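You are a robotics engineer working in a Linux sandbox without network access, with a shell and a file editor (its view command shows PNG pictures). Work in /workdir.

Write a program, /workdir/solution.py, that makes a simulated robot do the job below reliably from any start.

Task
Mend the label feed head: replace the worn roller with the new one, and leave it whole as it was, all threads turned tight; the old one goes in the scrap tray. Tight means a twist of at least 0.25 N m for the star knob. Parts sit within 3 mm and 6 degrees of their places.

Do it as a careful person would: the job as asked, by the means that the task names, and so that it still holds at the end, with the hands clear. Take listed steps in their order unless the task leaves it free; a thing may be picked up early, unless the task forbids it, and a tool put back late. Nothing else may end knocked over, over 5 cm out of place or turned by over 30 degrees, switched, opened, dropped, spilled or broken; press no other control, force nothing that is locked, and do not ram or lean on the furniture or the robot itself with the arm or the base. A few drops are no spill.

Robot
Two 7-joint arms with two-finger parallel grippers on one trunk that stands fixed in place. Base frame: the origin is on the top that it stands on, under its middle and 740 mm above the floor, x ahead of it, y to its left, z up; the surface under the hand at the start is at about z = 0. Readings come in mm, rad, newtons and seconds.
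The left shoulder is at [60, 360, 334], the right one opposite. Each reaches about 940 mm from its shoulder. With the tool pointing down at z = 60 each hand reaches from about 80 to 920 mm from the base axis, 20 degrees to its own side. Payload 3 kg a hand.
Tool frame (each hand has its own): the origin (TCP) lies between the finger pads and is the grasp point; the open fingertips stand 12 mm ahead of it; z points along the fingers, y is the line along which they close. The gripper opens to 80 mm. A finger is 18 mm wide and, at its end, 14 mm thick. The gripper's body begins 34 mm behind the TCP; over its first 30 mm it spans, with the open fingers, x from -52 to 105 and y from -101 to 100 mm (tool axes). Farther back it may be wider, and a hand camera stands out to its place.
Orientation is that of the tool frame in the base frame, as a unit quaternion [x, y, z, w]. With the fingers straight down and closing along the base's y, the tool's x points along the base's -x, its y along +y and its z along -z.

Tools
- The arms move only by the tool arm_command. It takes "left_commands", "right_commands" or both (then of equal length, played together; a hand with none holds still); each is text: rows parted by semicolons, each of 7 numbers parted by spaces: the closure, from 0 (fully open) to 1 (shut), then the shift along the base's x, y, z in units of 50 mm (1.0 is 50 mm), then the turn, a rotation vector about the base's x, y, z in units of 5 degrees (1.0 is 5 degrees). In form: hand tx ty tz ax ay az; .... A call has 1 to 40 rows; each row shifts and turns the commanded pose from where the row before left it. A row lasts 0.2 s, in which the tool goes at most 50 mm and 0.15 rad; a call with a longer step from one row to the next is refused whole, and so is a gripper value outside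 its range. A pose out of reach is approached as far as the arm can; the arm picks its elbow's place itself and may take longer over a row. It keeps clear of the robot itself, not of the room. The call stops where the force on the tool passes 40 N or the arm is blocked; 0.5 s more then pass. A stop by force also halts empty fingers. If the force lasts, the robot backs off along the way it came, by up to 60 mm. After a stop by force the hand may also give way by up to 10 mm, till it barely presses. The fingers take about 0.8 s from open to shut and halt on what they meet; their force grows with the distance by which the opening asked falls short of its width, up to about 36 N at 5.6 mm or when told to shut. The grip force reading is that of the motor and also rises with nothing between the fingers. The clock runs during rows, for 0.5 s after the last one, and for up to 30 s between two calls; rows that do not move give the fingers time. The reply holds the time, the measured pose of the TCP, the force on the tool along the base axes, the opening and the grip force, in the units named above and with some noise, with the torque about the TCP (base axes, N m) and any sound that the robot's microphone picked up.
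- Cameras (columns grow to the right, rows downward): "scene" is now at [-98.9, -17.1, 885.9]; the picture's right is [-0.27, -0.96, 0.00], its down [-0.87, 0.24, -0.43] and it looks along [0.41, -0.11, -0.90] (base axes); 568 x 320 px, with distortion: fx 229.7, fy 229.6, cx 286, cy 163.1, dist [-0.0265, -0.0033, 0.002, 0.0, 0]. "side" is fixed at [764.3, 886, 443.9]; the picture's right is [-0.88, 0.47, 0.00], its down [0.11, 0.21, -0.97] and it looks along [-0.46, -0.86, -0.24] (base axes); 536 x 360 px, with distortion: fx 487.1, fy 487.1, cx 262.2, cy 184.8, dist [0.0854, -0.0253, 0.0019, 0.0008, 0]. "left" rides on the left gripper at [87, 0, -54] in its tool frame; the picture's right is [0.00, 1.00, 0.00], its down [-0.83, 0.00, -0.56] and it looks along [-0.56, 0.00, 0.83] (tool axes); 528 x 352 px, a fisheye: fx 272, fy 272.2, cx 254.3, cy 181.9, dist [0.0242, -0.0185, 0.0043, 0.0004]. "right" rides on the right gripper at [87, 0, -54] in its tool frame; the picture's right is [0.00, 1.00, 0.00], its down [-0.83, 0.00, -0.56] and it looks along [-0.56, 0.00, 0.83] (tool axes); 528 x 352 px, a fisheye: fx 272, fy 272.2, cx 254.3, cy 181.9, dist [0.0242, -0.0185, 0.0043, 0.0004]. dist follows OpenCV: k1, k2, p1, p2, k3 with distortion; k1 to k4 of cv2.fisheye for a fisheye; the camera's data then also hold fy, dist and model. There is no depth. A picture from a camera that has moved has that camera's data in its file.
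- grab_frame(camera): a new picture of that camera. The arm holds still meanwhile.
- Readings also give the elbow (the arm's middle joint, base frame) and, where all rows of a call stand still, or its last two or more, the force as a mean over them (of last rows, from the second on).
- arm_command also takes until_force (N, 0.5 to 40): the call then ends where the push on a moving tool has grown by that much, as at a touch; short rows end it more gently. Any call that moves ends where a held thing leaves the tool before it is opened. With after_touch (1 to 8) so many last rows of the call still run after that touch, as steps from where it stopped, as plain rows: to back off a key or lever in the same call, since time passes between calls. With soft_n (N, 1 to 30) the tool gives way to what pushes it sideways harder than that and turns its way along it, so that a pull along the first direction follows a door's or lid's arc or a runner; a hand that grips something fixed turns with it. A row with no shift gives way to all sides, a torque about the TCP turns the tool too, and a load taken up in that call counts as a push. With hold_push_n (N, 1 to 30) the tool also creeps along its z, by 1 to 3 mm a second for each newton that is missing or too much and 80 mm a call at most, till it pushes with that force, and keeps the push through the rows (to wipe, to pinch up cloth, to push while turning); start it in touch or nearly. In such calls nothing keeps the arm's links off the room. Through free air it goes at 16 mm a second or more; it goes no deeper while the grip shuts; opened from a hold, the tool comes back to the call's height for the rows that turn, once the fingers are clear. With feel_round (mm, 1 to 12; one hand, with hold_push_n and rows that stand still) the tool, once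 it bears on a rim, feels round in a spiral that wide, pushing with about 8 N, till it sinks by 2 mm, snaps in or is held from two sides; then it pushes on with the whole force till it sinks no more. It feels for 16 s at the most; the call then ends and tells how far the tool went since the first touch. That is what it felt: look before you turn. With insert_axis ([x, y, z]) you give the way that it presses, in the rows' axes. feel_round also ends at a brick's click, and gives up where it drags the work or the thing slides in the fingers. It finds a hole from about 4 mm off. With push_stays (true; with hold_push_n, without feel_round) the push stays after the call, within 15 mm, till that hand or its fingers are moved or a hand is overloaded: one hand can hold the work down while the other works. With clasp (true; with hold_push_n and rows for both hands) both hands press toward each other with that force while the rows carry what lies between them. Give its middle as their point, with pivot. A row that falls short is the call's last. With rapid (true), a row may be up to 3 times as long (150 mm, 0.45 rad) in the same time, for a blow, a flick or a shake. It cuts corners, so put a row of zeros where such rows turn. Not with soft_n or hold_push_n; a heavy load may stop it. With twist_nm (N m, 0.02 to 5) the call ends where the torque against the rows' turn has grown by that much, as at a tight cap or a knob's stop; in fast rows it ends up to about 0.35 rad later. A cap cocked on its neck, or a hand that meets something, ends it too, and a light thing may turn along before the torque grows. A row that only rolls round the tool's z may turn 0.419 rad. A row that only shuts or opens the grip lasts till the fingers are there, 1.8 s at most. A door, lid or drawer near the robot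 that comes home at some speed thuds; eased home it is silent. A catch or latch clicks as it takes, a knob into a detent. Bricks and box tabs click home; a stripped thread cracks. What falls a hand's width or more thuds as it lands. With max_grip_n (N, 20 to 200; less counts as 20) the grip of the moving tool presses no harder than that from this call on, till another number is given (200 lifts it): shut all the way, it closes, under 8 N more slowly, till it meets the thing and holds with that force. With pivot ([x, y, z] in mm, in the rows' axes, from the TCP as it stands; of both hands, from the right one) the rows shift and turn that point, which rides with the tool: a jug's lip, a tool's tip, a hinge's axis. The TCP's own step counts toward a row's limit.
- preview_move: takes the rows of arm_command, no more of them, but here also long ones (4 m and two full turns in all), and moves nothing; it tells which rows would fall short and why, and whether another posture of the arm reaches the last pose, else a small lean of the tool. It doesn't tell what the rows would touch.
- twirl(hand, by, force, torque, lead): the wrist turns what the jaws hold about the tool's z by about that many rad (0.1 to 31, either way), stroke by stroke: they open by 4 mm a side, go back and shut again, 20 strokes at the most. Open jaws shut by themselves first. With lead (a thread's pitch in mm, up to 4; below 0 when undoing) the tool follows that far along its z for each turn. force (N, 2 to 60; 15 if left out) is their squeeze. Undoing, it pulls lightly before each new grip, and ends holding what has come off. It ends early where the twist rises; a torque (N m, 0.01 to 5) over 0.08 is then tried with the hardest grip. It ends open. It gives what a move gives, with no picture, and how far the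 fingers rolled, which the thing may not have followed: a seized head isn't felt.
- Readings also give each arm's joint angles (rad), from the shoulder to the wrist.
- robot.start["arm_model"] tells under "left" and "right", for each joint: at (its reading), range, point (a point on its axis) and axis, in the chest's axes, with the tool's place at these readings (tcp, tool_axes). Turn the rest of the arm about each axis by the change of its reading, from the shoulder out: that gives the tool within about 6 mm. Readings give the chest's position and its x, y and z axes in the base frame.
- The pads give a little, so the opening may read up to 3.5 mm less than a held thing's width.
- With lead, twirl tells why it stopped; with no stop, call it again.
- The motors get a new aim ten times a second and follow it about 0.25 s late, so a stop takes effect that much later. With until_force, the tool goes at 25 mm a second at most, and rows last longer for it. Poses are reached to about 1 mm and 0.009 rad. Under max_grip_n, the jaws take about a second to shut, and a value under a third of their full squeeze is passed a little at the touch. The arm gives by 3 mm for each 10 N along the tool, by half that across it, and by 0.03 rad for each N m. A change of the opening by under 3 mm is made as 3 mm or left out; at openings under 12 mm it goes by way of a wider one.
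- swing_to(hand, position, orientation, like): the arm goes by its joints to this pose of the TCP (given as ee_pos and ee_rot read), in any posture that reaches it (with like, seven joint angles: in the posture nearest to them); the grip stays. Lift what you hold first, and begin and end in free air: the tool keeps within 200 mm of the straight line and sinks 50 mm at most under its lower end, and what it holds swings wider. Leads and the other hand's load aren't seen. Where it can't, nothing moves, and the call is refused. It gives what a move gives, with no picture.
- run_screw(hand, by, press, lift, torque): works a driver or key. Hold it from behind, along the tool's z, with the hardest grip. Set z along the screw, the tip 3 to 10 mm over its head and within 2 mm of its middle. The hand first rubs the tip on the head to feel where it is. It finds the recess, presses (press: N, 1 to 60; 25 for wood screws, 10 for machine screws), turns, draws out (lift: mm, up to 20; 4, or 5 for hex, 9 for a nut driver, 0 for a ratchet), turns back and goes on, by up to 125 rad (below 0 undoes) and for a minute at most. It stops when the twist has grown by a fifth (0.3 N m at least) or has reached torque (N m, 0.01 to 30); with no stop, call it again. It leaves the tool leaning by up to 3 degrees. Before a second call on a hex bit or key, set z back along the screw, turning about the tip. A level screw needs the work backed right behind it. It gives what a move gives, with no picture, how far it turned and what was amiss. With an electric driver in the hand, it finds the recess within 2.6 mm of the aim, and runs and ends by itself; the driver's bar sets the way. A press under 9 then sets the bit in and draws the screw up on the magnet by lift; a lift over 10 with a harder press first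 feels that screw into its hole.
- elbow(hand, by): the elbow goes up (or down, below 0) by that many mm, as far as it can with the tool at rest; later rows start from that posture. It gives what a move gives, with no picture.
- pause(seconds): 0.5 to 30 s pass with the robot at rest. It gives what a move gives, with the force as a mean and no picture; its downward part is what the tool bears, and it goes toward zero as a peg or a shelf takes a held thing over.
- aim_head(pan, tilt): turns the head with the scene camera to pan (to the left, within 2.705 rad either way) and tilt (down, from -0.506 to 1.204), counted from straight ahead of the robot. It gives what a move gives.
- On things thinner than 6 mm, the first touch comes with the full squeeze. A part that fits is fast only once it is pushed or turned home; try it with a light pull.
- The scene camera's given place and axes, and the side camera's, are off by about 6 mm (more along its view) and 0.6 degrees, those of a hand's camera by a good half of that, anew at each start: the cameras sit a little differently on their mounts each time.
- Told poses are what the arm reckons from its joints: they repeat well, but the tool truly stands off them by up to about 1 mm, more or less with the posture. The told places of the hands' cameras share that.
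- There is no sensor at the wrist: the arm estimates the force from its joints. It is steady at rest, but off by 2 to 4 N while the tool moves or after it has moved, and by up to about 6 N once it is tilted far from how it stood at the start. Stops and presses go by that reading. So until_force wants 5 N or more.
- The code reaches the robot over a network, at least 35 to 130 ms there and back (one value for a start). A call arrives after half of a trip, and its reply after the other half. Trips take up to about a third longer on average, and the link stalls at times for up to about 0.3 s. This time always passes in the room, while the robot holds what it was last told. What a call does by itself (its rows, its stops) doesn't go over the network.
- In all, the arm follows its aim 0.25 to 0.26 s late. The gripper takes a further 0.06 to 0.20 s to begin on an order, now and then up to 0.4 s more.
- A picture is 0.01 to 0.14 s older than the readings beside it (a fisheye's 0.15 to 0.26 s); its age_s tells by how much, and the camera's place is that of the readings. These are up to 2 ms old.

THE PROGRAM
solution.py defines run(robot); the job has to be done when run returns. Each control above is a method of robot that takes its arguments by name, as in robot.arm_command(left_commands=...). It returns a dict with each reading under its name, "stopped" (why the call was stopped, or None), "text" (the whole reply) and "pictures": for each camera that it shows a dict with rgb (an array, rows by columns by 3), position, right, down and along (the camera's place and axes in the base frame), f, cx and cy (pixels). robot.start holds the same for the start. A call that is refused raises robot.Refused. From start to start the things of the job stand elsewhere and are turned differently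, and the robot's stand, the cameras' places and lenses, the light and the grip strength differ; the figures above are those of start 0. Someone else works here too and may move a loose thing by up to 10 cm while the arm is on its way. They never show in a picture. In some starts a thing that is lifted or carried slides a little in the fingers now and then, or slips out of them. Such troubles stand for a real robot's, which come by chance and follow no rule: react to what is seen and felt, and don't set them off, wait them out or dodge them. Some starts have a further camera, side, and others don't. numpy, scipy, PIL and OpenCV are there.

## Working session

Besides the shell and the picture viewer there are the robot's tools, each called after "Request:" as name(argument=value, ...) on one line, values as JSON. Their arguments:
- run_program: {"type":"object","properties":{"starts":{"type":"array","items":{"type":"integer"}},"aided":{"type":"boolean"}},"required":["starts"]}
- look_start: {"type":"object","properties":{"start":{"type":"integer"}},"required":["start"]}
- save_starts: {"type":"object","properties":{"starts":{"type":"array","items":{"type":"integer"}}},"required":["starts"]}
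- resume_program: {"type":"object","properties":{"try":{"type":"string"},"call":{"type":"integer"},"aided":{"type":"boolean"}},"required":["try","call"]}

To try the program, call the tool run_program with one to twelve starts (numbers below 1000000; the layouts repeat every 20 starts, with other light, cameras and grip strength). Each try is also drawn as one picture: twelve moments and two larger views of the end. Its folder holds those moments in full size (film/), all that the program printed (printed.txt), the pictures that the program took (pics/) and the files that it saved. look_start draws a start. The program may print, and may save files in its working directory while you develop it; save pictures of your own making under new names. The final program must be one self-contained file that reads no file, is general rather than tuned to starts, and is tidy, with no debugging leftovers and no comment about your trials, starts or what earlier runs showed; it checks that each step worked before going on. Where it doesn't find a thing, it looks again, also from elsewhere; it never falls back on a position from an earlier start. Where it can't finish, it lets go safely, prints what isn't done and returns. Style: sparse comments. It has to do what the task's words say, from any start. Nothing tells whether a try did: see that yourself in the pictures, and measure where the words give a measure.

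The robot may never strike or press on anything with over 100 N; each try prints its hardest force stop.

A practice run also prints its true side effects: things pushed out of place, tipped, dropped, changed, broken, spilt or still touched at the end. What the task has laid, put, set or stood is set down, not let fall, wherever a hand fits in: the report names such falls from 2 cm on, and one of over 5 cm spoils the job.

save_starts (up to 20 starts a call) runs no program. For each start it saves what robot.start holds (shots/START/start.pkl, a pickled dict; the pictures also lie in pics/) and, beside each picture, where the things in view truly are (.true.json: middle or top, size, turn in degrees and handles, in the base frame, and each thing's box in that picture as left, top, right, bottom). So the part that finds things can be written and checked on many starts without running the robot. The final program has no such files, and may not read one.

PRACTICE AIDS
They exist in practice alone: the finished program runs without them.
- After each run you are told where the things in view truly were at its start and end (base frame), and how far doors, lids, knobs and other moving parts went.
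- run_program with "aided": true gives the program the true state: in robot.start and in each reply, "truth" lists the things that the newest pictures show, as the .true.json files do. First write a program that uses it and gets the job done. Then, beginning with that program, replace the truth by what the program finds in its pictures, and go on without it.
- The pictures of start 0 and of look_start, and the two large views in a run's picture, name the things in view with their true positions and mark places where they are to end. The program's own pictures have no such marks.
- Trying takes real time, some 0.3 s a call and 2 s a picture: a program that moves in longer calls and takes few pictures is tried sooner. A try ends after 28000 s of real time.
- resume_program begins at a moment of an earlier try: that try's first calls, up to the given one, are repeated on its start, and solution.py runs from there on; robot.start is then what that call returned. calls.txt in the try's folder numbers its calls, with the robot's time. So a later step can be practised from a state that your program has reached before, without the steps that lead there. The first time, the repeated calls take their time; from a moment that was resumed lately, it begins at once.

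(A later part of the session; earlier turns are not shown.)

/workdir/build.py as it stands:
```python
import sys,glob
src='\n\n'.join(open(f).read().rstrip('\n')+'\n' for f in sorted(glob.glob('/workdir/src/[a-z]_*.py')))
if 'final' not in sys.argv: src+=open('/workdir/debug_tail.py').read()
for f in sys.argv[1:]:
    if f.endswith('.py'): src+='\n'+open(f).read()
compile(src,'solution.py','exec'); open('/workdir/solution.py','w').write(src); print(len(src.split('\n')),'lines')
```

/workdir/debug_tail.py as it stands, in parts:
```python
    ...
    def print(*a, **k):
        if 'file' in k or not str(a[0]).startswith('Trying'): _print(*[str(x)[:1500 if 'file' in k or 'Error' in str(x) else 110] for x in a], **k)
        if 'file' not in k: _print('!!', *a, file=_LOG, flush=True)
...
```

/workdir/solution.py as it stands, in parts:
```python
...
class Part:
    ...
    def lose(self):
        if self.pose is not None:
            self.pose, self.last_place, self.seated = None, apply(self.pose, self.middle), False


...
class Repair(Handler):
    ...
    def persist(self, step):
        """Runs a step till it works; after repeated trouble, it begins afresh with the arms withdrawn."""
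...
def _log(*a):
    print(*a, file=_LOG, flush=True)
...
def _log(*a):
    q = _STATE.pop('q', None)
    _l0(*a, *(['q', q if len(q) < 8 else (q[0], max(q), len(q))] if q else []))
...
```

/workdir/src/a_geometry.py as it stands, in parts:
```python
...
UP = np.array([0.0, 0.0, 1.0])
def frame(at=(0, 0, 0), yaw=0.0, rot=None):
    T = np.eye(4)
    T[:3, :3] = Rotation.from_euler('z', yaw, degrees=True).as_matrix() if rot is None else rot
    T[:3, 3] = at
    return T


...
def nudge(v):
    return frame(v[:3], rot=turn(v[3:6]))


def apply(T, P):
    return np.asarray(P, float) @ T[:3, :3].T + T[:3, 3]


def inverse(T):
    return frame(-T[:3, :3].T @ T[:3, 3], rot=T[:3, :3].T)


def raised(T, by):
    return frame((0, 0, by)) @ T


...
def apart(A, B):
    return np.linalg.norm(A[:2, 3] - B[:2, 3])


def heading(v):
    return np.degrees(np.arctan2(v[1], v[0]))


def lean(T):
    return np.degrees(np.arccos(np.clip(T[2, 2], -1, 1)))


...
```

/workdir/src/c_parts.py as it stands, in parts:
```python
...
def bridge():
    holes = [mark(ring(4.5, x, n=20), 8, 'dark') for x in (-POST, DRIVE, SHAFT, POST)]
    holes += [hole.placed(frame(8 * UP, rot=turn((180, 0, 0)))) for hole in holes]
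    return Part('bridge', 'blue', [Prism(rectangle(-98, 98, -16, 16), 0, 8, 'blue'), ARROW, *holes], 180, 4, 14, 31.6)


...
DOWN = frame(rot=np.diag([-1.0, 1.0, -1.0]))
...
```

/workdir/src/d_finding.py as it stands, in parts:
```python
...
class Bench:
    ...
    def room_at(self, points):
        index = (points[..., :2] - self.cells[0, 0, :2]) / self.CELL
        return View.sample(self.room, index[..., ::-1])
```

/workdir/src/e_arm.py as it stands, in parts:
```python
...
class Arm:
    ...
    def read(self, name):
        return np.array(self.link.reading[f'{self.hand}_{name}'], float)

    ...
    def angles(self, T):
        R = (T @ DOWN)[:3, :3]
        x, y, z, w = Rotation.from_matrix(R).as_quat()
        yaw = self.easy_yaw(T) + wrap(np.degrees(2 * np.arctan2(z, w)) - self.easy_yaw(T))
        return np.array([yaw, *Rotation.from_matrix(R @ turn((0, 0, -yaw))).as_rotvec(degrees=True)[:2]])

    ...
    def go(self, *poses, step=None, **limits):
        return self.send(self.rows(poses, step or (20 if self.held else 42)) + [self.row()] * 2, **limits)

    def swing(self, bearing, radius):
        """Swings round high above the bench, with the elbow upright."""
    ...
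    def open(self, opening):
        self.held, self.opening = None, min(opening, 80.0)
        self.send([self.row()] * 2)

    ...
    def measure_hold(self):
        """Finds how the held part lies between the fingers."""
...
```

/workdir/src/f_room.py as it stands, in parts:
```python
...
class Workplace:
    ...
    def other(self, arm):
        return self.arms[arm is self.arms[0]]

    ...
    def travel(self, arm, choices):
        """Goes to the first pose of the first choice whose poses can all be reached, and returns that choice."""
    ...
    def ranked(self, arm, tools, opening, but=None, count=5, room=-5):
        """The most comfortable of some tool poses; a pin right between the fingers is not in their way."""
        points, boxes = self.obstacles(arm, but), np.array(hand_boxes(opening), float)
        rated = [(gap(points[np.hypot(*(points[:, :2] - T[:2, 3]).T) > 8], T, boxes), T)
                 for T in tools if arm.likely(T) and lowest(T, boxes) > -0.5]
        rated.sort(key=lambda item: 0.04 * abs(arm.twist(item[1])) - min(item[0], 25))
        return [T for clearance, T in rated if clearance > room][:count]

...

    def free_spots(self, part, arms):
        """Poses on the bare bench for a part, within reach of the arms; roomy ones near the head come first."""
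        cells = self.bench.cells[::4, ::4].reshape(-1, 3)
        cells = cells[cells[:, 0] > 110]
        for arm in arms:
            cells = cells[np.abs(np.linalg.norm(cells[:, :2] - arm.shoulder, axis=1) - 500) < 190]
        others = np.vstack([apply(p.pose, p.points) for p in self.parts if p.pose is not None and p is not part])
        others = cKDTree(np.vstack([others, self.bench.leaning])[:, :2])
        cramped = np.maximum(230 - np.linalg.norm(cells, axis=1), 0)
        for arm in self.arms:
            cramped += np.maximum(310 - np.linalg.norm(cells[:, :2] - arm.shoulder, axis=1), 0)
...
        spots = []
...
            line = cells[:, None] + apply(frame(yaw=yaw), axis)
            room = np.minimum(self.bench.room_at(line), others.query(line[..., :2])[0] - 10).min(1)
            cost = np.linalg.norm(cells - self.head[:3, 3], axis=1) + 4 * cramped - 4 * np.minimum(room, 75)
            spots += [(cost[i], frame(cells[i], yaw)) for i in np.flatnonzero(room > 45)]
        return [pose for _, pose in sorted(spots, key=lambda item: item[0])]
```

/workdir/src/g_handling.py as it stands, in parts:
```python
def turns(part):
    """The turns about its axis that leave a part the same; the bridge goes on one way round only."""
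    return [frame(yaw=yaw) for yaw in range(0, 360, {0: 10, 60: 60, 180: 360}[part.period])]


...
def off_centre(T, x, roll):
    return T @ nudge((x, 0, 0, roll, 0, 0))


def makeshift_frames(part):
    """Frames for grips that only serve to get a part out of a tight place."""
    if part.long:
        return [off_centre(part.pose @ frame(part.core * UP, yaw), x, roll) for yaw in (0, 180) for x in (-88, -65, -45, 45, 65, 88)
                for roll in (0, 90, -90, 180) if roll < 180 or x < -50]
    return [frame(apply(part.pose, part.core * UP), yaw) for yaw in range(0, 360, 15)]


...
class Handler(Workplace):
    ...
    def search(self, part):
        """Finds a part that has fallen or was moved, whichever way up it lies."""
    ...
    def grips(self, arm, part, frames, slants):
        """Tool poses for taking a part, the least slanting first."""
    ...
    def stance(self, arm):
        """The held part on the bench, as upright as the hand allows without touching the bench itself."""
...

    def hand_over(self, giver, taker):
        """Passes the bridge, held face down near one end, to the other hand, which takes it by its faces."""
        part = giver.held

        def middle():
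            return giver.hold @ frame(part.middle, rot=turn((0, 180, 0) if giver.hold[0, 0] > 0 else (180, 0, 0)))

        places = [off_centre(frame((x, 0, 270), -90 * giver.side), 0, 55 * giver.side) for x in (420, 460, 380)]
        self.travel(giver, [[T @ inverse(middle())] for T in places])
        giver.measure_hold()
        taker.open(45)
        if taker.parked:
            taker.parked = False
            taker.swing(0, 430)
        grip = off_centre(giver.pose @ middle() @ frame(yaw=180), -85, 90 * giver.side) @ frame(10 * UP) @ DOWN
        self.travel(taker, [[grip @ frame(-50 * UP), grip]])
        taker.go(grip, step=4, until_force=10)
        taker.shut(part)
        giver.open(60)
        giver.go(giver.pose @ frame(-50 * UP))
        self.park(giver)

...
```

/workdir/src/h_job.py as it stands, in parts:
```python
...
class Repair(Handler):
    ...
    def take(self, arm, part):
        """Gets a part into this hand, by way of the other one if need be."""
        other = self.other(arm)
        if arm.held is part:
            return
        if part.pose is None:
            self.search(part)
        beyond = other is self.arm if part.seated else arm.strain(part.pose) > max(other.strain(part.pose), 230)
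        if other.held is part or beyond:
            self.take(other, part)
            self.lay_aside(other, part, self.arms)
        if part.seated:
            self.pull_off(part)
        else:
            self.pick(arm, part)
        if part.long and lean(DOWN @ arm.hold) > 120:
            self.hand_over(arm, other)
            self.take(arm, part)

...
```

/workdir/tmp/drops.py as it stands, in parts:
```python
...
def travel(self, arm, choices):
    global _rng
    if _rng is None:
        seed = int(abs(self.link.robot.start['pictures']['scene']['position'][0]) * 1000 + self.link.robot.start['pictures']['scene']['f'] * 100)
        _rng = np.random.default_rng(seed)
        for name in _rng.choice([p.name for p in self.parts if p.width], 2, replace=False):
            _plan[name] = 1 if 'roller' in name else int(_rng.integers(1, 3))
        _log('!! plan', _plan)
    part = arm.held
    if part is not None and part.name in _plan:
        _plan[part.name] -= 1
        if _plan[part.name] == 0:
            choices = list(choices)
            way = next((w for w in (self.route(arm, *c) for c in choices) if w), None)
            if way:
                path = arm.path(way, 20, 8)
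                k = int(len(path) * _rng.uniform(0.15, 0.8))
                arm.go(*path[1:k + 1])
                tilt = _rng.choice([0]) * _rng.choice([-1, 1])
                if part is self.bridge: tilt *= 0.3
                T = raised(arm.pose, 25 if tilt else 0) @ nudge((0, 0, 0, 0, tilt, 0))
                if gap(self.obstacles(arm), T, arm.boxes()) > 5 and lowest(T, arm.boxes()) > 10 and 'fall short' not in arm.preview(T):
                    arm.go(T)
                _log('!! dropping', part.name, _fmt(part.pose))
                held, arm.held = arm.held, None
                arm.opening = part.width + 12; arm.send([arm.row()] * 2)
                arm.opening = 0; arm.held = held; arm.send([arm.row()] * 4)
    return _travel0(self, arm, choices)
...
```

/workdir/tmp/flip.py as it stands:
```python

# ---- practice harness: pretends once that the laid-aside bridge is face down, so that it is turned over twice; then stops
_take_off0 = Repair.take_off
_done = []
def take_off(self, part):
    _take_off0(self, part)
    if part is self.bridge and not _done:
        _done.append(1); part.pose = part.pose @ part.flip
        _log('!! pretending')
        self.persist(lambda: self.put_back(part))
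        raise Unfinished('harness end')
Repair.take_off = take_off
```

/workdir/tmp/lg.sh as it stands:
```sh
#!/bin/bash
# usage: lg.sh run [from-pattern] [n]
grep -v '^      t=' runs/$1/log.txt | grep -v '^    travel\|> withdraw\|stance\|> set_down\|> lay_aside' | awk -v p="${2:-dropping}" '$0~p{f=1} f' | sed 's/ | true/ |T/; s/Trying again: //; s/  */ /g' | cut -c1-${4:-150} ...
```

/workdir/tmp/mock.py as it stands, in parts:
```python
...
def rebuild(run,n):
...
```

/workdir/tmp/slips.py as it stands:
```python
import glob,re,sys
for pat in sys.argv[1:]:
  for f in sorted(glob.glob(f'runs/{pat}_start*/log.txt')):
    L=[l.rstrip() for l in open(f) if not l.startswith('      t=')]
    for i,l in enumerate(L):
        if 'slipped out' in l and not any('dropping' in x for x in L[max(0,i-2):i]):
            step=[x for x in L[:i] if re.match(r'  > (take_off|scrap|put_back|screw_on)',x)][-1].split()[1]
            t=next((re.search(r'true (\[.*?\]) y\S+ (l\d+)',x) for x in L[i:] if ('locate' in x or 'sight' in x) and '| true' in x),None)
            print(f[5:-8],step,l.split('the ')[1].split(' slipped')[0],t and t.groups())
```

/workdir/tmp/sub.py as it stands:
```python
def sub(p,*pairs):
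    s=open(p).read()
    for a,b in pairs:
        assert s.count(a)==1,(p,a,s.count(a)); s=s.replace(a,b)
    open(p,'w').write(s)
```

```bash
cd /workdir && python - <<'E'
exec(open('tmp/sub.py').read())
s=open('src/f_room.py').read()
a=s.index("    def free_spots(")
s=s[:a]+'''    def free_spots(self, part, arms):
        """Poses on the bare bench for a part, within reach of the arms; roomy ones near the head come first."""
        cells = self.bench.cells[::4, ::4].reshape(-1, 3)
        radii = {arm: np.linalg.norm(cells[:, :2] - arm.shoulder, axis=1) for arm in self.arms}
        stretch = np.max([np.abs(radii[arm] - 515) for arm in arms], axis=0)
        cramped = sum(np.maximum(beyond, 0) for beyond in (
            stretch - 180, 230 - np.linalg.norm(cells, axis=1), *(310 - radius for radius in radii.values())))
        usable = (cells[:, 0] > 110) & (stretch < 225)
        cells, cramped = cells[usable], cramped[usable]
        others = np.vstack([apply(p.pose, p.points) for p in self.parts if p.pose is not None and p is not part])
        others = cKDTree(np.vstack([others, self.bench.leaning])[:, :2])
        axis = np.outer(np.linspace(-85, 85, 7) if part.long else [0], (1, 0, 0))
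        spots = []
        for yaw in heading(self.head[:3, 0]) + np.array((0, -30, 30, -60, 60) if part.long else (0,)):
            line = cells[:, None] + apply(frame(yaw=yaw), axis)
            room = np.minimum(self.bench.room_at(line), others.query(line[..., :2])[0] - 10).min(1)
            cost = np.linalg.norm(cells - self.head[:3, 3], axis=1) + 4 * cramped + np.interp(room, (25, 45, 75), (1000, 120, 0))
            spots += [(cost[i], frame(cells[i], yaw)) for i in np.flatnonzero(room > 25)]
        return [pose for _, pose in sorted(spots, key=lambda item: item[0])]
'''
open('src/f_room.py','w').write(s)
E
python build.py; cat > tmp/m5.py <<'E'
exec(open('/workdir/tmp/mock.py').read())
from multiprocessing import Pool
def one(run):
    L=open(f'runs/{run}/log.txt').read()
    import re
    m=re.search(r'> take_off bridge.*?measure_hold  v(\d+)',L,re.S)
    if not m: return run
    job,d=rebuild(run,int(m[1])); b=job.bridge; out=[]
    for part in (b,job.worn):
      for arm in job.arms:
        arm.held=part; arm.hold=inverse((b.facing if arm is job.arm else b.facing@frame(yaw=180))@frame((0,0,part.grip))@DOWN); arm.opening=0
        job.link.reading=dict(job.link.reading,**{arm.hand+'_gripper_width':part.width}); st=job.stance(arm); choices=[]
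        for spot in job.free_spots(part,job.arms)[:400]:
            if len(choices)<6 and all(apart(spot,tool@arm.hold)>30 for _,tool in choices):
                tools=[spot@T@st@inverse(arm.hold) for T in turns(part)]
                choices+=[[raised(T,30),T] for T in job.ranked(arm,tools,part.width+26,count=1,room=15)]
        out.append((len(choices),choices and choices[0][1][:2,3].round().tolist(), choices and int(job.bench.room_at(choices[0][1][None,None,:3,3])[0,0]))); arm.held=None
    return f'{run} {out}'
runs=[r[5:] for r in sorted(glob.glob('runs/018_start*')+glob.glob('runs/013_start*'))]
with Pool(4) as p:
    for r in p.map(one,runs): print(r)
E
python tmp/m5.py 2>&1 | sed 's/\.0//g' | cut -c1-150
```

```text
1554 lines
013_start22 [(6, [500, 180], 84), (6, [500, 180], 84), (6, [400, -220], 56), (6, [400, -220], 56)]
013_start23 [(6, [460, 180], 51), (6, [460, 180], 51), (6, [400, -100], 61), (6, [400, -100], 61)]
013_start25 [(6, [300, 120], 87), (6, [300, 120], 87), (6, [460, -100], 70), (6, [460, -100], 70)]
013_start27 [(0, [], []), (0, [], []), (6, [440, 180], 50), (6, [440, 180], 50)]
013_start29 [(0, [], []), (0, [], []), (6, [380, 120], 50), (6, [380, 120], 50)]
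013_start30 [(3, [500, -220], 115), (3, [500, -220], 115), (6, [400, 80], 53), (6, [400, 80], 53)]
013_start31 [(6, [260, 80], 84), (6, [260, 80], 84), (6, [400, -200], 65), (6, [400, -200], 65)]
013_start32 [(0, [], []), (0, [], []), (6, [460, 60], 75), (6, [460, 60], 75)]
013_start33 [(0, [], []), (0, [], []), (6, [400, 140], 55), (6, [400, 140], 55)]
013_start34 [(0, [], []), (0, [], []), (6, [400, 120], 65), (6, [400, 120], 65)]
013_start38 [(0, [], []), (0, [], []), (6, [420, 100], 75), (6, [420, 100], 75)]
013_start39 [(0, [], []), (0, [], []), (6, [420, 100], 69), (6, [420, 100], 69)]
018_start80 [(0, [], []), (0, [], []), (6, [400, 0], 65), (6, [400, 0], 65)]
018_start81 [(6, [520, 120], 107), (6, [520, 120], 107), (6, [400, -240], 60), (6, [400, -240], 60)]
018_start82 [(6, [480, 180], 70), (6, [480, 180], 70), (6, [400, -220], 59), (6, [400, -220], 59)]
018_start84 [(1, [460, -260], 77), (1, [460, -260], 77), (6, [400, 100], 60), (6, [400, 100], 60)]
018_start86 [(6, [380, 240], 76), (6, [380, 240], 76), (6, [220, -20], 52), (6, [220, -20], 52)]
018_start88 [(0, [], []), (0, [], []), (6, [400, 120], 60), (6, [400, 120], 60)]
018_start89 [(0, [], []), (0, [], []), (6, [400, 100], 60), (6, [400, 100], 60)]
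018_start91 [(6, [500, 180], 89), (6, [500, 180], 89), (6, [400, -180], 65), (6, [400, -180], 65)]
018_start95 [(6, [520, 160], 76), (6, [520, 160], 76), (6, [220, -60], 63), (6, [220, -60], 63)]
018_start96 [(6, [360, 280], 78), (6, [360, 280], 78), (6, [460, -100], 53), (6, [460, -100], 53)]
018_start97
018_start98 [(1, [480, -240], 100), (1, [480, -240], 100), (6, [400, 220], 63), (6, [400, 220], 63)]
```

```bash
cd /workdir && python - <<'E'
exec(open('tmp/sub.py').read())
s=open('src/g_handling.py').read()
a=s.index("    def hand_over("); b=s.index("        taker.go(grip, step=4")
s=s[:a]+'''    def hand_over(self, giver, taker):
        """Passes the bridge, held near one end, to the other hand, which takes it a quarter turn nearer its top."""
        part = giver.held
        middle = frame(part.middle, 0 if inverse(giver.hold)[0, 3] > 0 else 180)
        held = inverse(giver.hold @ middle)
        roll = 90 * round(heading((-held[2, 2], held[1, 2])) / 90)
        quarter = -90 * np.sign(roll)
        between = giver.hold @ off_centre(middle, 0, roll + quarter / 2)
        self.travel(giver, [[nudge((x, 0, 270, 0, -10, 0)) @ frame(yaw=90 * giver.side) @ inverse(between)] for x in (420, 460, 380)])
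        giver.measure_hold()
        taker.open(part.width + 16)
        if taker.parked:
            taker.parked = False
            taker.swing(0, 430)
        grip = part.pose @ off_centre(middle, max(held[0, 3] - 145, -85), roll + quarter) @ frame(8 * UP) @ DOWN
        self.travel(taker, [[grip @ frame(-50 * UP), grip]])
'''+s[b:]
open('src/g_handling.py','w').write(s)
sub('src/h_job.py',('''            self.take(other, part)
''','''            self.take(other, part)
            if part.long and lean(DOWN @ other.hold) > 60:
                return self.hand_over(other, arm)
'''),("        if part.long and lean(DOWN @ arm.hold) > 120:","        if arm is self.arm and part.long and lean(DOWN @ arm.hold) > 120:"))
E
python build.py tmp/flip.py; cat > tmp/m4.py <<'E'
exec(open('/workdir/tmp/mock.py').read())
for run in ('018_start80','018_start88'):
  for k in (0,1):
    job,d=rebuild(run,16); arm=job.arm; part=job.bridge; part.pose=frame((500,arm.side*200,0),-90+180*k)@part.flip; arm.opening=41.6
    T=next(job.grips(arm,part,makeshift_frames(part),[0]))
    giver,taker=arm,job.other(arm); giver.hold=inverse(T)@part.pose
    for _ in range(2):
        middle = frame(part.middle, 0 if inverse(giver.hold)[0, 3] > 0 else 180)
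        held = inverse(giver.hold @ middle)
        roll = 90 * round(heading((-held[2, 2], held[1, 2])) / 90)
        quarter = -90 * np.sign(roll)
        between = giver.hold @ off_centre(middle, 0, roll + quarter / 2)
        A=nudge((420, 0, 270, 0, -10, 0)) @ frame(yaw=90 * giver.side) @ inverse(between); part.pose=A@giver.hold
        B=part.pose @ off_centre(middle, max(held[0, 3] - 145, -85), roll + quarter) @ frame(8 * UP) @ DOWN
        taker.hold=inverse(B)@part.pose
        print(roll,*[f'{a.hand} {X[:3,3].round()} {a.angles(X).round()}' for a,X in ((giver,A),(taker,B))],round(lean(DOWN@taker.hold)))
        giver,taker=taker,giver
E
python tmp/m4.py
```

```text
1569 lines
-180 left [412.  88. 276.] [-90.   0. -55.] right [425. -57. 277.] [90.  0. 35.] 90
90 right [413. -57. 275.] [ 90.   0. -55.] left [425.  85. 277.] [-90.  -0.  35.] 0
-180 left [412.  88. 276.] [-90.   0. -55.] right [425. -57. 277.] [90.  0. 35.] 90
90 right [413. -57. 275.] [ 90.   0. -55.] left [425.  85. 277.] [-90.  -0.  35.] 0
-180 right [426. -65. 278.] [90. -0. 35.] left [413.  80. 275.] [-90.   0. -55.] 90
90 left [425.  80. 277.] [-90.   0.  35.] right [413. -65. 275.] [ 90.  -0. -55.] 0
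-180 right [426. -65. 278.] [90. -0. 35.] left [413.  80. 275.] [-90.   0. -55.] 90
90 left [425.  80. 277.] [-90.   0.  35.] right [413. -65. 275.] [ 90.  -0. -55.] 0
```

```bash
cd /workdir && cat > tmp/mix.py <<'E'

# ---- practice harness: in some tries the bridge is first turned face down; in the others two parts are let fall
_take_off0 = Repair.take_off
_done = []
def take_off(self, part):
    _take_off0(self, part)
    if part is self.bridge and not _done and _flip[0]:
        _done.append(1); part.pose = part.pose @ part.flip
        _log('!! pretending')
        self.persist(lambda: _take_off0(self, part))
        part.lose()
Repair.take_off = take_off
_flip = [False]
E
sed "s/        _log('!! plan', _plan)/        _flip[0] = _rng.random() < 0.3\n        if _flip[0]: _plan.clear()\n        _log('!! plan', _plan)/; s/uniform(0.15, 0.8)/uniform(0.05, 0.7)/" tmp/drops.py >> tmp/mix.py; python build.py tmp/mix.py && python -c "import ast;ast.parse(open('solution.py').read())"
```

```text
1606 lines
```

Request:
run_program(starts=[120,121,123,124,125,127,130,132,135,136,137,139], aided=true)

```text
start 120: the program ran to its end; ended at 1014 s after 552 calls; force stops 0; side effects: none; picture: runs/020_start120/film.png
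truly, at the start (base frame, mm): drive roller middle [255.0, -80.0, 63.0], turned -90.0 degrees; new roller middle [256.0, 91.0, 28.0], turned 152.0 degrees; blue bridge middle [255.0, -100.0, 102.0], turned -90.0 degrees; star knob middle [255.0, -22.0, 117.0], turned -90.0 degrees; star knob middle [255.0, -178.0, 117.0], turned -90.0 degrees; worn roller middle [255.0, -117.0, 57.0], turned -90.0 degrees; scrap tray top [300.0, -370.0, 4.0], turned -90.0 degrees; leaflet middle [558.0, -56.0, 133.0], turned -99.0 degrees; narrow label roll middle [620.0, -670.0, 25.0], turned -90.0 degrees
truly, at the end (base frame, mm): drive roller middle [255.0, -80.0, 63.0], turned -90.0 degrees; new roller middle [255.0, -116.0, 57.0], turned 168.0 degrees; blue bridge middle [255.0, -100.0, 102.0], turned -90.0 degrees; star knob middle [255.0, -22.0, 117.0], turned 109.0 degrees; star knob middle [255.0, -178.0, 117.0], turned 55.0 degrees; worn roller middle [294.0, -352.0, 32.0], turned 101.0 degrees; scrap tray top [300.0, -370.0, 4.0], turned -90.0 degrees
The feed head is mended.
robot time 1013.6 real 1464 pictures 72

start 121: the program ran to its end; ended at 1039 s after 548 calls; force stops 0; side effects: none; picture: runs/020_start121/film.png
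truly, at the start (base frame, mm): drive roller middle [255.0, -180.0, 63.0], turned -90.0 degrees; new roller middle [218.0, -14.0, 28.0], turned 167.0 degrees; brass collar middle [255.0, -217.0, 91.0], turned -90.0 degrees; blue bridge middle [255.0, -200.0, 102.0], turned -90.0 degrees; star knob middle [255.0, -122.0, 117.0], turned -90.0 degrees; star knob middle [255.0, -278.0, 117.0], turned -90.0 degrees; worn roller middle [255.0, -217.0, 57.0], turned -90.0 degrees; scrap tray top [300.0, -470.0, 4.0], turned -90.0 degrees; scrap tray middle [300.0, -470.0, 19.0], turned -90.0 degrees; leaflet middle [568.0, -270.0, 133.0], turned -101.0 degrees; parts rest middle [370.0, 70.0, 8.0], turned -90.0 degrees
truly, at the end (base frame, mm): drive roller middle [255.0, -180.0, 63.0], turned -90.0 degrees; new roller middle [255.0, -216.0, 57.0], turned 147.0 degrees; brass collar middle [255.0, -216.0, 91.0], turned -106.0 degrees; blue bridge middle [255.0, -200.0, 102.0], turned -90.0 degrees; star knob middle [255.0, -122.0, 117.0], turned 118.0 degrees; star knob middle [255.0, -278.0, 117.0], turned -119.0 degrees; worn roller middle [324.0, -491.0, 32.0], turned 40.0 degrees; scrap tray top [300.0, -470.0, 4.0], turned -90.0 degrees
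The feed head is mended.
robot time 1038.7 real 1526 pictures 65

start 123: the program ran to its end; ended at 623 s after 338 calls; force stops 0; side effects: none; picture: runs/020_start123/film.png
truly, at the start (base frame, mm): drive roller middle [255.0, -130.0, 63.0], turned -90.0 degrees; new roller middle [217.0, 48.0, 28.0], turned -165.0 degrees; brass collar middle [255.0, -167.0, 91.0], turned -90.0 degrees; blue bridge middle [255.0, -150.0, 102.0], turned -90.0 degrees; star knob middle [255.0, -72.0, 117.0], turned -90.0 degrees; star knob middle [255.0, -228.0, 117.0], turned -90.0 degrees; worn roller middle [255.0, -167.0, 57.0], turned -90.0 degrees; scrap tray top [300.0, -420.0, 4.0], turned -90.0 degrees; leaflet middle [582.0, -150.0, 133.0], turned -98.0 degrees; scrap tray middle [300.0, -420.0, 19.0], turned -90.0 degrees; parts rest middle [370.0, 120.0, 8.0], turned -90.0 degrees
truly, at the end (base frame, mm): drive roller middle [255.0, -130.0, 63.0], turned -90.0 degrees; new roller middle [217.0, 48.0, 28.0], turned -165.0 degrees; brass collar middle [400.0, -262.0, 6.0], turned 23.0 degrees; blue bridge middle [541.0, 180.0, 4.0], turned -150.0 degrees; star knob middle [399.0, -160.0, 12.0], turned -150.0 degrees; star knob middle [399.0, -61.0, 12.0], turned -150.0 degrees; worn roller middle [279.0, 140.0, 28.0], turned -70.0 degrees; scrap tray top [300.0, -420.0, 4.0], turned -90.0 degrees
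Stopped, as it went wrong too often. Not done: put the worn roller in the scrap tray; put on the new roller; p
robot time 622.6 real 950 pictures 51

start 124: the program ran to its end; ended at 997 s after 545 calls; force stops 0; side effects: none; picture: runs/020_start124/film.png
truly, at the start (base frame, mm): drive roller middle [255.0, 120.0, 63.0], turned -90.0 degrees; new roller middle [156.0, 190.0, 28.0], turned 155.0 degrees; blue bridge middle [255.0, 100.0, 102.0], turned -90.0 degrees; star knob middle [255.0, 178.0, 117.0], turned -90.0 degrees; star knob middle [255.0, 22.0, 117.0], turned -90.0 degrees; worn roller middle [255.0, 83.0, 57.0], turned -90.0 degrees; scrap tray top [300.0, -170.0, 4.0], turned -90.0 degrees; leaflet middle [574.0, 61.0, 133.0], turned -79.0 degrees; parts rest middle [370.0, 370.0, 8.0], turned -90.0 degrees; scrap tray middle [300.0, -170.0, 19.0], turned -90.0 degrees
truly, at the end (base frame, mm): drive roller middle [255.0, 120.0, 63.0], turned -90.0 degrees; new roller middle [255.0, 83.0, 57.0], turned 105.0 degrees; blue bridge middle [255.0, 100.0, 102.0], turned -90.0 degrees; star knob middle [255.0, 178.0, 117.0], turned 111.0 degrees; star knob middle [255.0, 22.0, 117.0], turned 118.0 degrees; worn roller middle [322.0, -167.0, 32.0], turned -140.0 degrees; scrap tray top [300.0, -170.0, 4.0], turned -90.0 degrees
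The feed head is mended.
robot time 996.9 real 1505 pictures 61

start 125: the program ran to its end; ended at 594 s after 351 calls; force stops 1, the hardest at 40 N; side effects: pinch roller is still touched; picture: runs/020_start125/film.png
truly, at the start (base frame, mm): drive roller middle [305.0, -180.0, 63.0], turned -90.0 degrees; new roller middle [177.0, 28.0, 28.0], turned -85.0 degrees; brass collar middle [305.0, -217.0, 91.0], turned -90.0 degrees; blue bridge middle [305.0, -200.0, 102.0], turned -90.0 degrees; star knob middle [305.0, -122.0, 117.0], turned -90.0 degrees; star knob middle [305.0, -278.0, 117.0], turned -90.0 degrees; worn roller middle [305.0, -217.0, 57.0], turned -90.0 degrees; scrap tray top [350.0, -470.0, 4.0], turned -90.0 degrees; leaflet middle [640.0, -165.0, 133.0], turned -91.0 degrees; parts rest middle [420.0, 70.0, 8.0], turned -90.0 degrees; scrap tray middle [350.0, -470.0, 19.0], turned -90.0 degrees
truly, at the end (base frame, mm): drive roller middle [305.0, -180.0, 63.0], turned -90.0 degrees; new roller middle [86.0, -92.0, 44.0], turned -97.0 degrees; brass collar middle [560.0, 160.0, 6.0], turned -47.0 degrees; blue bridge middle [301.0, 120.0, 4.0], turned -90.0 degrees; star knob middle [459.0, -199.0, 12.0], turned -150.0 degrees; star knob middle [459.0, -80.0, 12.0], turned -150.0 degrees; worn roller middle [370.0, -474.0, 32.0], turned -128.0 degrees; scrap tray top [350.0, -470.0, 4.0], turned -90.0 degrees; parts rest middle [420.0, 70.0, 8.0], turned -90.0 degrees; scrap tray middle [350.0, -470.0, 19.0], turned -90.0 degrees
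Stopped, as it went wrong too often. Not done: put on the new roller; put on the collar; put on the bridge; ti
The arms could not be withdrawn.
robot time 552.3 real 979 pictures 62

start 127: the program ran to its end; ended at 811 s after 479 calls; force stops 0; side effects: none; picture: runs/020_start127/film.png
truly, at the start (base frame, mm): drive roller middle [305.0, 70.0, 63.0], turned -90.0 degrees; new roller middle [213.0, 274.0, 28.0], turned 16.0 degrees; blue bridge middle [305.0, 50.0, 102.0], turned -90.0 degrees; star knob middle [305.0, 128.0, 117.0], turned -90.0 degrees; star knob middle [305.0, -28.0, 117.0], turned -90.0 degrees; worn roller middle [305.0, 33.0, 57.0], turned -90.0 degrees; scrap tray top [350.0, -220.0, 4.0], turned -90.0 degrees; leaflet middle [552.0, -77.0, 133.0], turned -92.0 degrees; parts rest middle [420.0, 320.0, 8.0], turned -90.0 degrees; scrap tray middle [350.0, -220.0, 19.0], turned -90.0 degrees
truly, at the end (base frame, mm): drive roller middle [305.0, 70.0, 63.0], turned -90.0 degrees; new roller middle [305.0, 33.0, 57.0], turned 26.0 degrees; blue bridge middle [305.0, 50.0, 102.0], turned -90.0 degrees; star knob middle [305.0, 128.0, 117.0], turned -72.0 degrees; star knob middle [283.0, -482.0, 16.0], turned -167.0 degrees; worn roller middle [344.0, -240.0, 32.0], turned 173.0 degrees; scrap tray top [350.0, -220.0, 4.0], turned -90.0 degrees
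Stopped, as it went wrong too often. Not done: tighten the second star knob; check the head.
robot time 811.4 real 1251 pictures 55

start 130: the program ran to its end; ended at 1120 s after 608 calls; force stops 1, the hardest at 40 N; side effects: none; picture: runs/020_start130/film.png
truly, at the start (base frame, mm): drive roller middle [255.0, 120.0, 63.0], turned -90.0 degrees; new roller middle [112.0, 202.0, 28.0], turned 79.0 degrees; brass collar middle [255.0, 83.0, 91.0], turned -90.0 degrees; blue bridge middle [255.0, 100.0, 102.0], turned -90.0 degrees; star knob middle [255.0, 178.0, 117.0], turned -90.0 degrees; star knob middle [255.0, 22.0, 117.0], turned -90.0 degrees; worn roller middle [255.0, 83.0, 57.0], turned -90.0 degrees; scrap tray top [300.0, -170.0, 4.0], turned -90.0 degrees; leaflet middle [553.0, 219.0, 133.0], turned -85.0 degrees; parts rest middle [370.0, 370.0, 8.0], turned -90.0 degrees
truly, at the end (base frame, mm): drive roller middle [255.0, 120.0, 63.0], turned -90.0 degrees; new roller middle [255.0, 84.0, 57.0], turned 80.0 degrees; brass collar middle [255.0, 83.0, 91.0], turned -92.0 degrees; blue bridge middle [255.0, 100.0, 102.0], turned -90.0 degrees; star knob middle [255.0, 178.0, 117.0], turned 53.0 degrees; star knob middle [255.0, 22.0, 117.0], turned 111.0 degrees; worn roller middle [294.0, -150.0, 32.0], turned -132.0 degrees; scrap tray top [300.0, -170.0, 4.0], turned -90.0 degrees
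The feed head is mended.
robot time 1120.4 real 1632 pictures 71

start 132: the program ran to its end; ended at 605 s after 304 calls; force stops 0; side effects: thrust collar is still touched; picture: runs/020_start132/film.png
truly, at the start (base frame, mm): drive roller middle [305.0, 70.0, 63.0], turned -90.0 degrees; new roller middle [157.0, 209.0, 28.0], turned 47.0 degrees; blue bridge middle [305.0, 50.0, 102.0], turned -90.0 degrees; star knob middle [305.0, 128.0, 117.0], turned -90.0 degrees; star knob middle [305.0, -28.0, 117.0], turned -90.0 degrees; worn roller middle [305.0, 33.0, 57.0], turned -90.0 degrees; scrap tray top [350.0, -220.0, 4.0], turned -90.0 degrees; leaflet middle [631.0, -18.0, 133.0], turned -91.0 degrees; parts rest middle [420.0, 320.0, 8.0], turned -90.0 degrees; narrow label roll middle [670.0, -520.0, 25.0], turned -90.0 degrees
truly, at the end (base frame, mm): drive roller middle [305.0, 70.0, 63.0], turned -90.0 degrees; new roller middle [157.0, 209.0, 28.0], turned 47.0 degrees; brass collar middle [356.0, 44.0, 57.0], turned -45.0 degrees; blue bridge middle [500.0, -380.0, 4.0], turned -150.0 degrees; star knob middle [460.0, 140.0, 12.0], turned 30.0 degrees; star knob middle [441.0, -101.0, 12.0], turned 90.0 degrees; worn roller middle [305.0, 34.0, 57.0], turned -90.0 degrees; scrap tray top [350.0, -220.0, 4.0], turned -90.0 degrees; leaflet middle [631.0, -18.0, 133.0], turned -91.0 degrees; scrap tray middle [350.0, -220.0, 19.0], turned -90.0 degrees; parts rest middle [420.0, 320.0, 8.0], turned -90.0 degrees
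Stopped, as it went wrong too often. Not done: take off the collar; put the worn roller in the scrap tray; put
The arms could not be withdrawn.
robot time 349.8 real 1198 pictures 39

start 135: the program ran to its end; ended at 1035 s after 559 calls; force stops 0; side effects: none; picture: runs/020_start135/film.png
truly, at the start (base frame, mm): drive roller middle [305.0, -230.0, 63.0], turned -90.0 degrees; new roller middle [238.0, 76.0, 28.0], turned 16.0 degrees; brass collar middle [305.0, -267.0, 91.0], turned -90.0 degrees; blue bridge middle [305.0, -250.0, 102.0], turned -90.0 degrees; star knob middle [305.0, -172.0, 117.0], turned -90.0 degrees; star knob middle [305.0, -328.0, 117.0], turned -90.0 degrees; worn roller middle [305.0, -267.0, 57.0], turned -90.0 degrees; scrap tray top [350.0, -520.0, 4.0], turned -90.0 degrees; leaflet middle [670.0, -201.0, 133.0], turned -91.0 degrees; scrap tray middle [350.0, -520.0, 19.0], turned -90.0 degrees; parts rest middle [420.0, 20.0, 8.0], turned -90.0 degrees
truly, at the end (base frame, mm): drive roller middle [305.0, -230.0, 63.0], turned -90.0 degrees; new roller middle [305.0, -266.0, 57.0], turned 52.0 degrees; blue bridge middle [305.0, -250.0, 102.0], turned -90.0 degrees; star knob middle [305.0, -172.0, 117.0], turned 115.0 degrees; star knob middle [305.0, -328.0, 117.0], turned 109.0 degrees; worn roller middle [375.0, -521.0, 32.0], turned 88.0 degrees; scrap tray top [350.0, -520.0, 4.0], turned -90.0 degrees
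The feed head is mended.
robot time 1034.8 real 1416 pictures 73

start 136: the program ran to its end; ended at 1116 s after 572 calls; force stops 0; side effects: none; picture: runs/020_start136/film.png
truly, at the start (base frame, mm): drive roller middle [305.0, -130.0, 63.0], turned -90.0 degrees; new roller middle [173.0, 24.0, 28.0], turned -84.0 degrees; brass collar middle [305.0, -167.0, 91.0], turned -90.0 degrees; blue bridge middle [305.0, -150.0, 102.0], turned -90.0 degrees; star knob middle [305.0, -72.0, 117.0], turned -90.0 degrees; star knob middle [305.0, -228.0, 117.0], turned -90.0 degrees; worn roller middle [305.0, -167.0, 57.0], turned -90.0 degrees; scrap tray top [350.0, -420.0, 4.0], turned -90.0 degrees; leaflet middle [620.0, -81.0, 133.0], turned -80.0 degrees; scrap tray middle [350.0, -420.0, 19.0], turned -90.0 degrees; parts rest middle [420.0, 120.0, 8.0], turned -90.0 degrees
truly, at the end (base frame, mm): drive roller middle [305.0, -129.0, 63.0], turned -88.0 degrees; new roller middle [305.0, -167.0, 57.0], turned -14.0 degrees; brass collar middle [305.0, -167.0, 91.0], turned 48.0 degrees; blue bridge middle [305.0, -150.0, 102.0], turned -90.0 degrees; star knob middle [305.0, -72.0, 117.0], turned 112.0 degrees; star knob middle [305.0, -228.0, 117.0], turned 56.0 degrees; worn roller middle [346.0, -419.0, 32.0], turned 164.0 degrees; scrap tray top [350.0, -420.0, 4.0], turned -90.0 degrees
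The feed head is mended.
robot time 1115.6 real 1469 pictures 75

start 137: the program ran to its end; ended at 849 s after 470 calls; force stops 0; side effects: none; picture: runs/020_start137/film.png
truly, at the start (base frame, mm): drive roller middle [255.0, 120.0, 63.0], turned -90.0 degrees; new roller middle [164.0, 186.0, 28.0], turned -100.0 degrees; brass collar middle [255.0, 83.0, 91.0], turned -90.0 degrees; blue bridge middle [255.0, 100.0, 102.0], turned -90.0 degrees; star knob middle [255.0, 178.0, 117.0], turned -90.0 degrees; star knob middle [255.0, 22.0, 117.0], turned -90.0 degrees; worn roller middle [255.0, 83.0, 57.0], turned -90.0 degrees; scrap tray top [300.0, -170.0, 4.0], turned -90.0 degrees; parts rest middle [370.0, 370.0, 8.0], turned -90.0 degrees; leaflet middle [606.0, 112.0, 133.0], turned -90.0 degrees; scrap tray middle [300.0, -170.0, 19.0], turned -90.0 degrees
truly, at the end (base frame, mm): drive roller middle [255.0, 120.0, 63.0], turned -90.0 degrees; new roller middle [255.0, 83.0, 57.0], turned 11.0 degrees; brass collar middle [255.0, 83.0, 91.0], turned -91.0 degrees; blue bridge middle [255.0, 100.0, 102.0], turned -90.0 degrees; star knob middle [255.0, 178.0, 117.0], turned 114.0 degrees; star knob middle [255.0, 22.0, 117.0], turned 115.0 degrees; worn roller middle [321.0, -175.0, 32.0], turned -140.0 degrees; scrap tray top [300.0, -170.0, 4.0], turned -90.0 degrees
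The feed head is mended.
robot time 848.6 real 1224 pictures 56

start 139: the program ran to its end; ended at 1254 s after 681 calls; force stops 0; side effects: none; picture: runs/020_start139/film.png
truly, at the start (base frame, mm): drive roller middle [255.0, 120.0, 63.0], turned -90.0 degrees; new roller middle [342.0, 176.0, 28.0], turned -137.0 degrees; blue bridge middle [255.0, 100.0, 102.0], turned -90.0 degrees; star knob middle [255.0, 178.0, 117.0], turned -90.0 degrees; star knob middle [255.0, 22.0, 117.0], turned -90.0 degrees; worn roller middle [255.0, 83.0, 57.0], turned -90.0 degrees; scrap tray top [300.0, -170.0, 4.0], turned -90.0 degrees; leaflet middle [580.0, 14.0, 133.0], turned -99.0 degrees; parts rest middle [370.0, 370.0, 8.0], turned -90.0 degrees
truly, at the end (base frame, mm): drive roller middle [255.0, 120.0, 63.0], turned -90.0 degrees; new roller middle [255.0, 84.0, 57.0], turned -135.0 degrees; blue bridge middle [255.0, 100.0, 102.0], turned -90.0 degrees; star knob middle [255.0, 178.0, 117.0], turned 117.0 degrees; star knob middle [255.0, 22.0, 117.0], turned 111.0 degrees; worn roller middle [321.0, -168.0, 32.0], turned -139.0 degrees; scrap tray top [300.0, -170.0, 4.0], turned -90.0 degrees
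The feed head is mended.
robot time 1253.7 real 1844 pictures 110
```

```bash
cd /workdir; grep -H '!! plan' runs/020_start*/log.txt | sed 's/runs.020_start//; s/.log.txt:!! plan//; s/np.str_//g' | tr '\n' ' ' | cut -c1-900; echo; python tmp/slips.py 020; echo == 123; tmp/lg.sh 020_start123 'dropping worn' 14 160; echo == 127; tmp/lg.sh 020_start127 'screw_on second' 20 160
```

```text
120 {('new roller'): 1, ('worn roller'): 1} 121 {} 123 {} 124 {} 125 {('bridge'): 2, ('new roller'): 1} 127 {('collar'): 1, ('second star knob'): 2} 130 {} 132 {('bridge'): 2, ('collar'): 1} 135 {('worn roller'): 1, ('new roller'): 1} 136 {('collar'): 1, ('worn roller'): 1} 137 {('bridge'): 1, ('collar'): 1} 139 {('bridge'): 2, ('new roller'): 1} 

020_start121 take_off bridge ('[498.0, 116.0, 4.0]', 'l180')
020_start130 take_off first star knob ('[361.0, 46.0, 12.0]', 'l0')
== 123
== 127
 > screw_on second star knob t=722.8
 > put_on second star knob t=722.8
 > pick right second star knob t=722.8
 sight right second star knob v049 True [181.5 -41.2 0.1] y-150.6 l0.0 |T [181.0, -41.0, 12.0] y-151.0 l0 err [ 0.5 -0.2 -0.6] q [0.79, 0.8, 0.79]
 measure_hold v050 None hold [ 0.2 -0.1 0.7] y-179.5 l0.5 at [181.5 -41.4 25.4] y-149.7 l0.5 |T [181.0, -41.0, 37.0] y-150.0 l0 err [ 0.6 -0.4 -0.3] q [0.8]
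!! dropping second star knob [181.5 -41.9 161.1] y-149.7 l0.5
!! the second star knob slipped out of the fingers.
 > screw_on second star knob t=743.3
 > put_on second star knob t=743.3
 > search second star knob t=743.3
 locate second star knob v055 near [ 284.2 -487.6 15.2] -> [ 280.4 -471.1 16. ] y13.0 l89.0 |T [283.0, -482.0, 16.0] y-167.0 l90 err [-0. -0.1 0.2] q (0.74, 0.7
 > pick right second star knob t=767.5
!! the right hand can not get at the second star knob.
 > screw_on second star knob t=785.5
 > put_on second star knob t=785.5
 > pick right second star knob t=785.5
!! the right hand can not get at the second star knob.
 > screw_on second star knob t=789.8
 > put_on second star knob t=789.8
 > pick right second star knob t=789.8
```

```bash
cd /workdir && echo == 125; tmp/lg.sh 020_start125 'dropping new' 100 170 | grep -v 'preview fails\|> put_' | head -22; echo == 132; tmp/lg.sh 020_start132 'dropping collar' 100 170 | grep -v 'preview fails\|> take_' | head -18; grep -B3 'passed its limit' runs/020_start130/log.txt | head -4 | cut -c1-170
```

```text
== 125
!! dropping new roller [ 250.3 -111.6 129.6] y11.3 l0.4
!! the new roller slipped out of the fingers.
 > search new roller t=506.1
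 locate new roller v038 near [ 86.1 -91.7 16.4] -> [114.3 -95.6 19.3] y-14.8 l89.1 |T [86.0, -92.0, 20.0] y-97.0 l90 err [ 0.6 -0. -0.3] q (0.75, 0.87, 10)
 > pick left new roller t=531.5
 sight left new roller v039 True [114.1 -95.5 19.9] y-14.8 l89.1 |T [86.0, -92.0, 20.0] y-97.0 l90 err [0.3 0.1 0.4] q [1.0]
 measure_hold v040 None hold [ 4.7 0.1 -2.9] y-0.2 l44.6 at [ 58.3 -88.5 44.1] y178.6 l90.3 |T [86.0, -92.0, 44.0] y-97.0 l90 err [ 0.1 0. -0. ] q [1.0]
 measure_hold v041 None hold [ 4.7 0.1 -2.9] y-0.3 l44.6 at [ 58.3 -88.5 44.1] y-174.4 l90.3 |T [86.0, -92.0, 44.0] y-97.0 l90 err [ 0.1 0. -0. ] q [1.0]
!! row 3 steps farther than a row can; nothing moved.
 measure_hold v042 None hold [ 4.7 0.1 -2.9] y-0.3 l44.5 at [ 58.3 -88.5 44.1] y-171.6 l90.2 |T [86.0, -92.0, 44.0] y-97.0 l90 err [0.1 0. 0. ] q [1.0]
 measure_hold v043 None hold [ 4.7 0.1 -2.9] y-0.3 l44.4 at [ 58.3 -88.5 44.1] y-163.1 l90.2 |T [86.0, -92.0, 44.0] y-97.0 l90 err [0.1 0. 0. ] q [1.0]
!! row 3 steps farther than a row can; nothing moved.
 measure_hold v044 None hold [ 4.7 0.1 -2.9] y-0.3 l44.5 at [ 58.3 -88.5 44.1] y-163.3 l90.2 |T [86.0, -92.0, 44.0] y-97.0 l90 err [0.1 0. 0. ] q [1.0]
!! row 3 steps farther than a row can; nothing moved.
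 measure_hold v045 None hold [ 4.7 0.1 -2.9] y-0.3 l44.5 at [ 58.3 -88.5 44.1] y-169.1 l90.3 |T [86.0, -92.0, 44.0] y-97.0 l90 err [ 0.1 0. -0. ] q [1.0]
 measure_hold v046 None hold [ 4.7 0.1 -2.9] y-0.3 l44.5 at [ 58.3 -88.5 44.1] y-165.6 l90.2 |T [86.0, -92.0, 44.0] y-97.0 l90 err [0.1 0. 0. ] q [1.0]
!! row 3 steps farther than a row can; nothing moved.
 measure_hold v047 None hold [ 4.7 0.1 -2.9] y-0.3 l44.5 at [ 58.3 -88.5 44.1] y-167.9 l90.2 |T [86.0, -92.0, 44.0] y-97.0 l90 err [ 0.1 0. -0. ] q [0.99]
 measure_hold v048 None hold [ 4.7 0.2 -2.9] y-0.4 l44.5 at [ 58.3 -88.5 44.1] y-159.7 l90.2 |T [86.0, -92.0, 44.0] y-97.0 l90 err [ 0.1 0.1 -0. ] q [1.0]
!! row 3 steps farther than a row can; nothing moved.
 measure_hold v049 None hold [ 4.7 0.1 -2.9] y-0.3 l44.5 at [ 58.3 -88.5 44.1] y-171.1 l90.3 |T [86.0, -92.0, 44.0] y-97.0 l90 err [ 0.1 0. -0. ] q [1.0]
!! row 3 steps farther than a row can; nothing moved.
== 132
!! dropping collar [356. 44.1 140.4] y-44.8 l0.7
!! the collar slipped out of the fingers.
 > search collar t=312.9
 locate collar v021 near [356.6 44.2 32.3] -> [356.4 44.3 26.1] y0.2 l0.0 |T [356.0, 44.0, 32.0] y-45.0 l0 err [0.4 0.3 0.1] q (0.95, 0.96, 10)
 > pick right collar t=334.7
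 sight right collar v022 True [356.5 44.2 26. ] y0.2 l0.0 |T [356.0, 44.0, 32.0] y-45.0 l0 err [0.5 0.2 0. ] q [0.89]
 measure_hold v023 None hold [-3. 0.1 -5.1] y0.2 l44.7 at [356.2 44.1 51.7] y0.1 l0.5 |T [356.0, 44.0, 58.0] y-45.0 l0 err [ 0.2 0.1 -0.3] q [0.97]
!! the right arm finds no clear way.
 measure_hold v024 None hold [-3. 0.1 -5.1] y0.1 l44.8 at [356.2 44.1 51.7] y0.1 l0.4 |T [356.0, 44.0, 57.0] y-45.0 l0 err [0.2 0.1 0.7] q [0.99]
!! the right arm finds no clear way.
 measure_hold v025 None hold [-3. 0.1 -5.1] y0.1 l44.8 at [356.2 44.1 51.8] y0.1 l0.4 |T [356.0, 44.0, 57.0] y-45.0 l0 err [0.2 0.1 0.8] q [0.99]
!! the right arm finds no clear way.
 measure_hold v026 None hold [-3.1 0.1 -5.1] y0.2 l44.9 at [356.2 44.1 51.8] y0.1 l0.3 |T [356.0, 44.0, 57.0] y-45.0 l0 err [0.2 0.1 0.8] q [0.99]
!! the right arm finds no clear way.
 measure_hold v027 None hold [-3. 0.1 -5.1] y0.2 l44.8 at [356.1 44.1 51.7] y0.1 l0.4 |T [356.0, 44.0, 57.0] y-45.0 l0 err [0.2 0.1 0.7] q [0.99]
!! the right arm finds no clear way.
 measure_hold v028 None hold [-3. 0.1 -5.1] y0.2 l44.9 at [356.2 44.1 51.7] y0.2 l0.2 |T [356.0, 44.0, 57.0] y-45.0 l0 err [0.2 0.1 0.7] q [0.97]
!! the right arm finds no clear way.
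    measure_hold  v021 None hold [-0.1  0.1  0.5] y179.9 l0.6 at [ 540.5 -179.7   31.1] y-120.1 l0.8 | true [540.0, -180.0, 35.0] y-120.0 l0 err [0.5 0.4 0.1] q [0.88]
      t=346.0 arm_c r n=4  p=[539.9, -179.7, 20.7] w=31.7 F=[0.9, 0.2, 2.1] Mz=0.03 
      t=347.6 arm_c r n=5 {'until_force': 6} p=[540.2, -179.9, 14.1] w=31.7 F=[-0.1, 1.7, 4.3] Mz=0.15 
      t=348.6 arm_c r n=2  p=[539.7, -180.0, 13.2] w=50.7 F=[0.7, 1.6, 1.3] Mz=0.21 ['stopped in row 1 : passed its limit at 40 N (the readings are from after the stop)']
```

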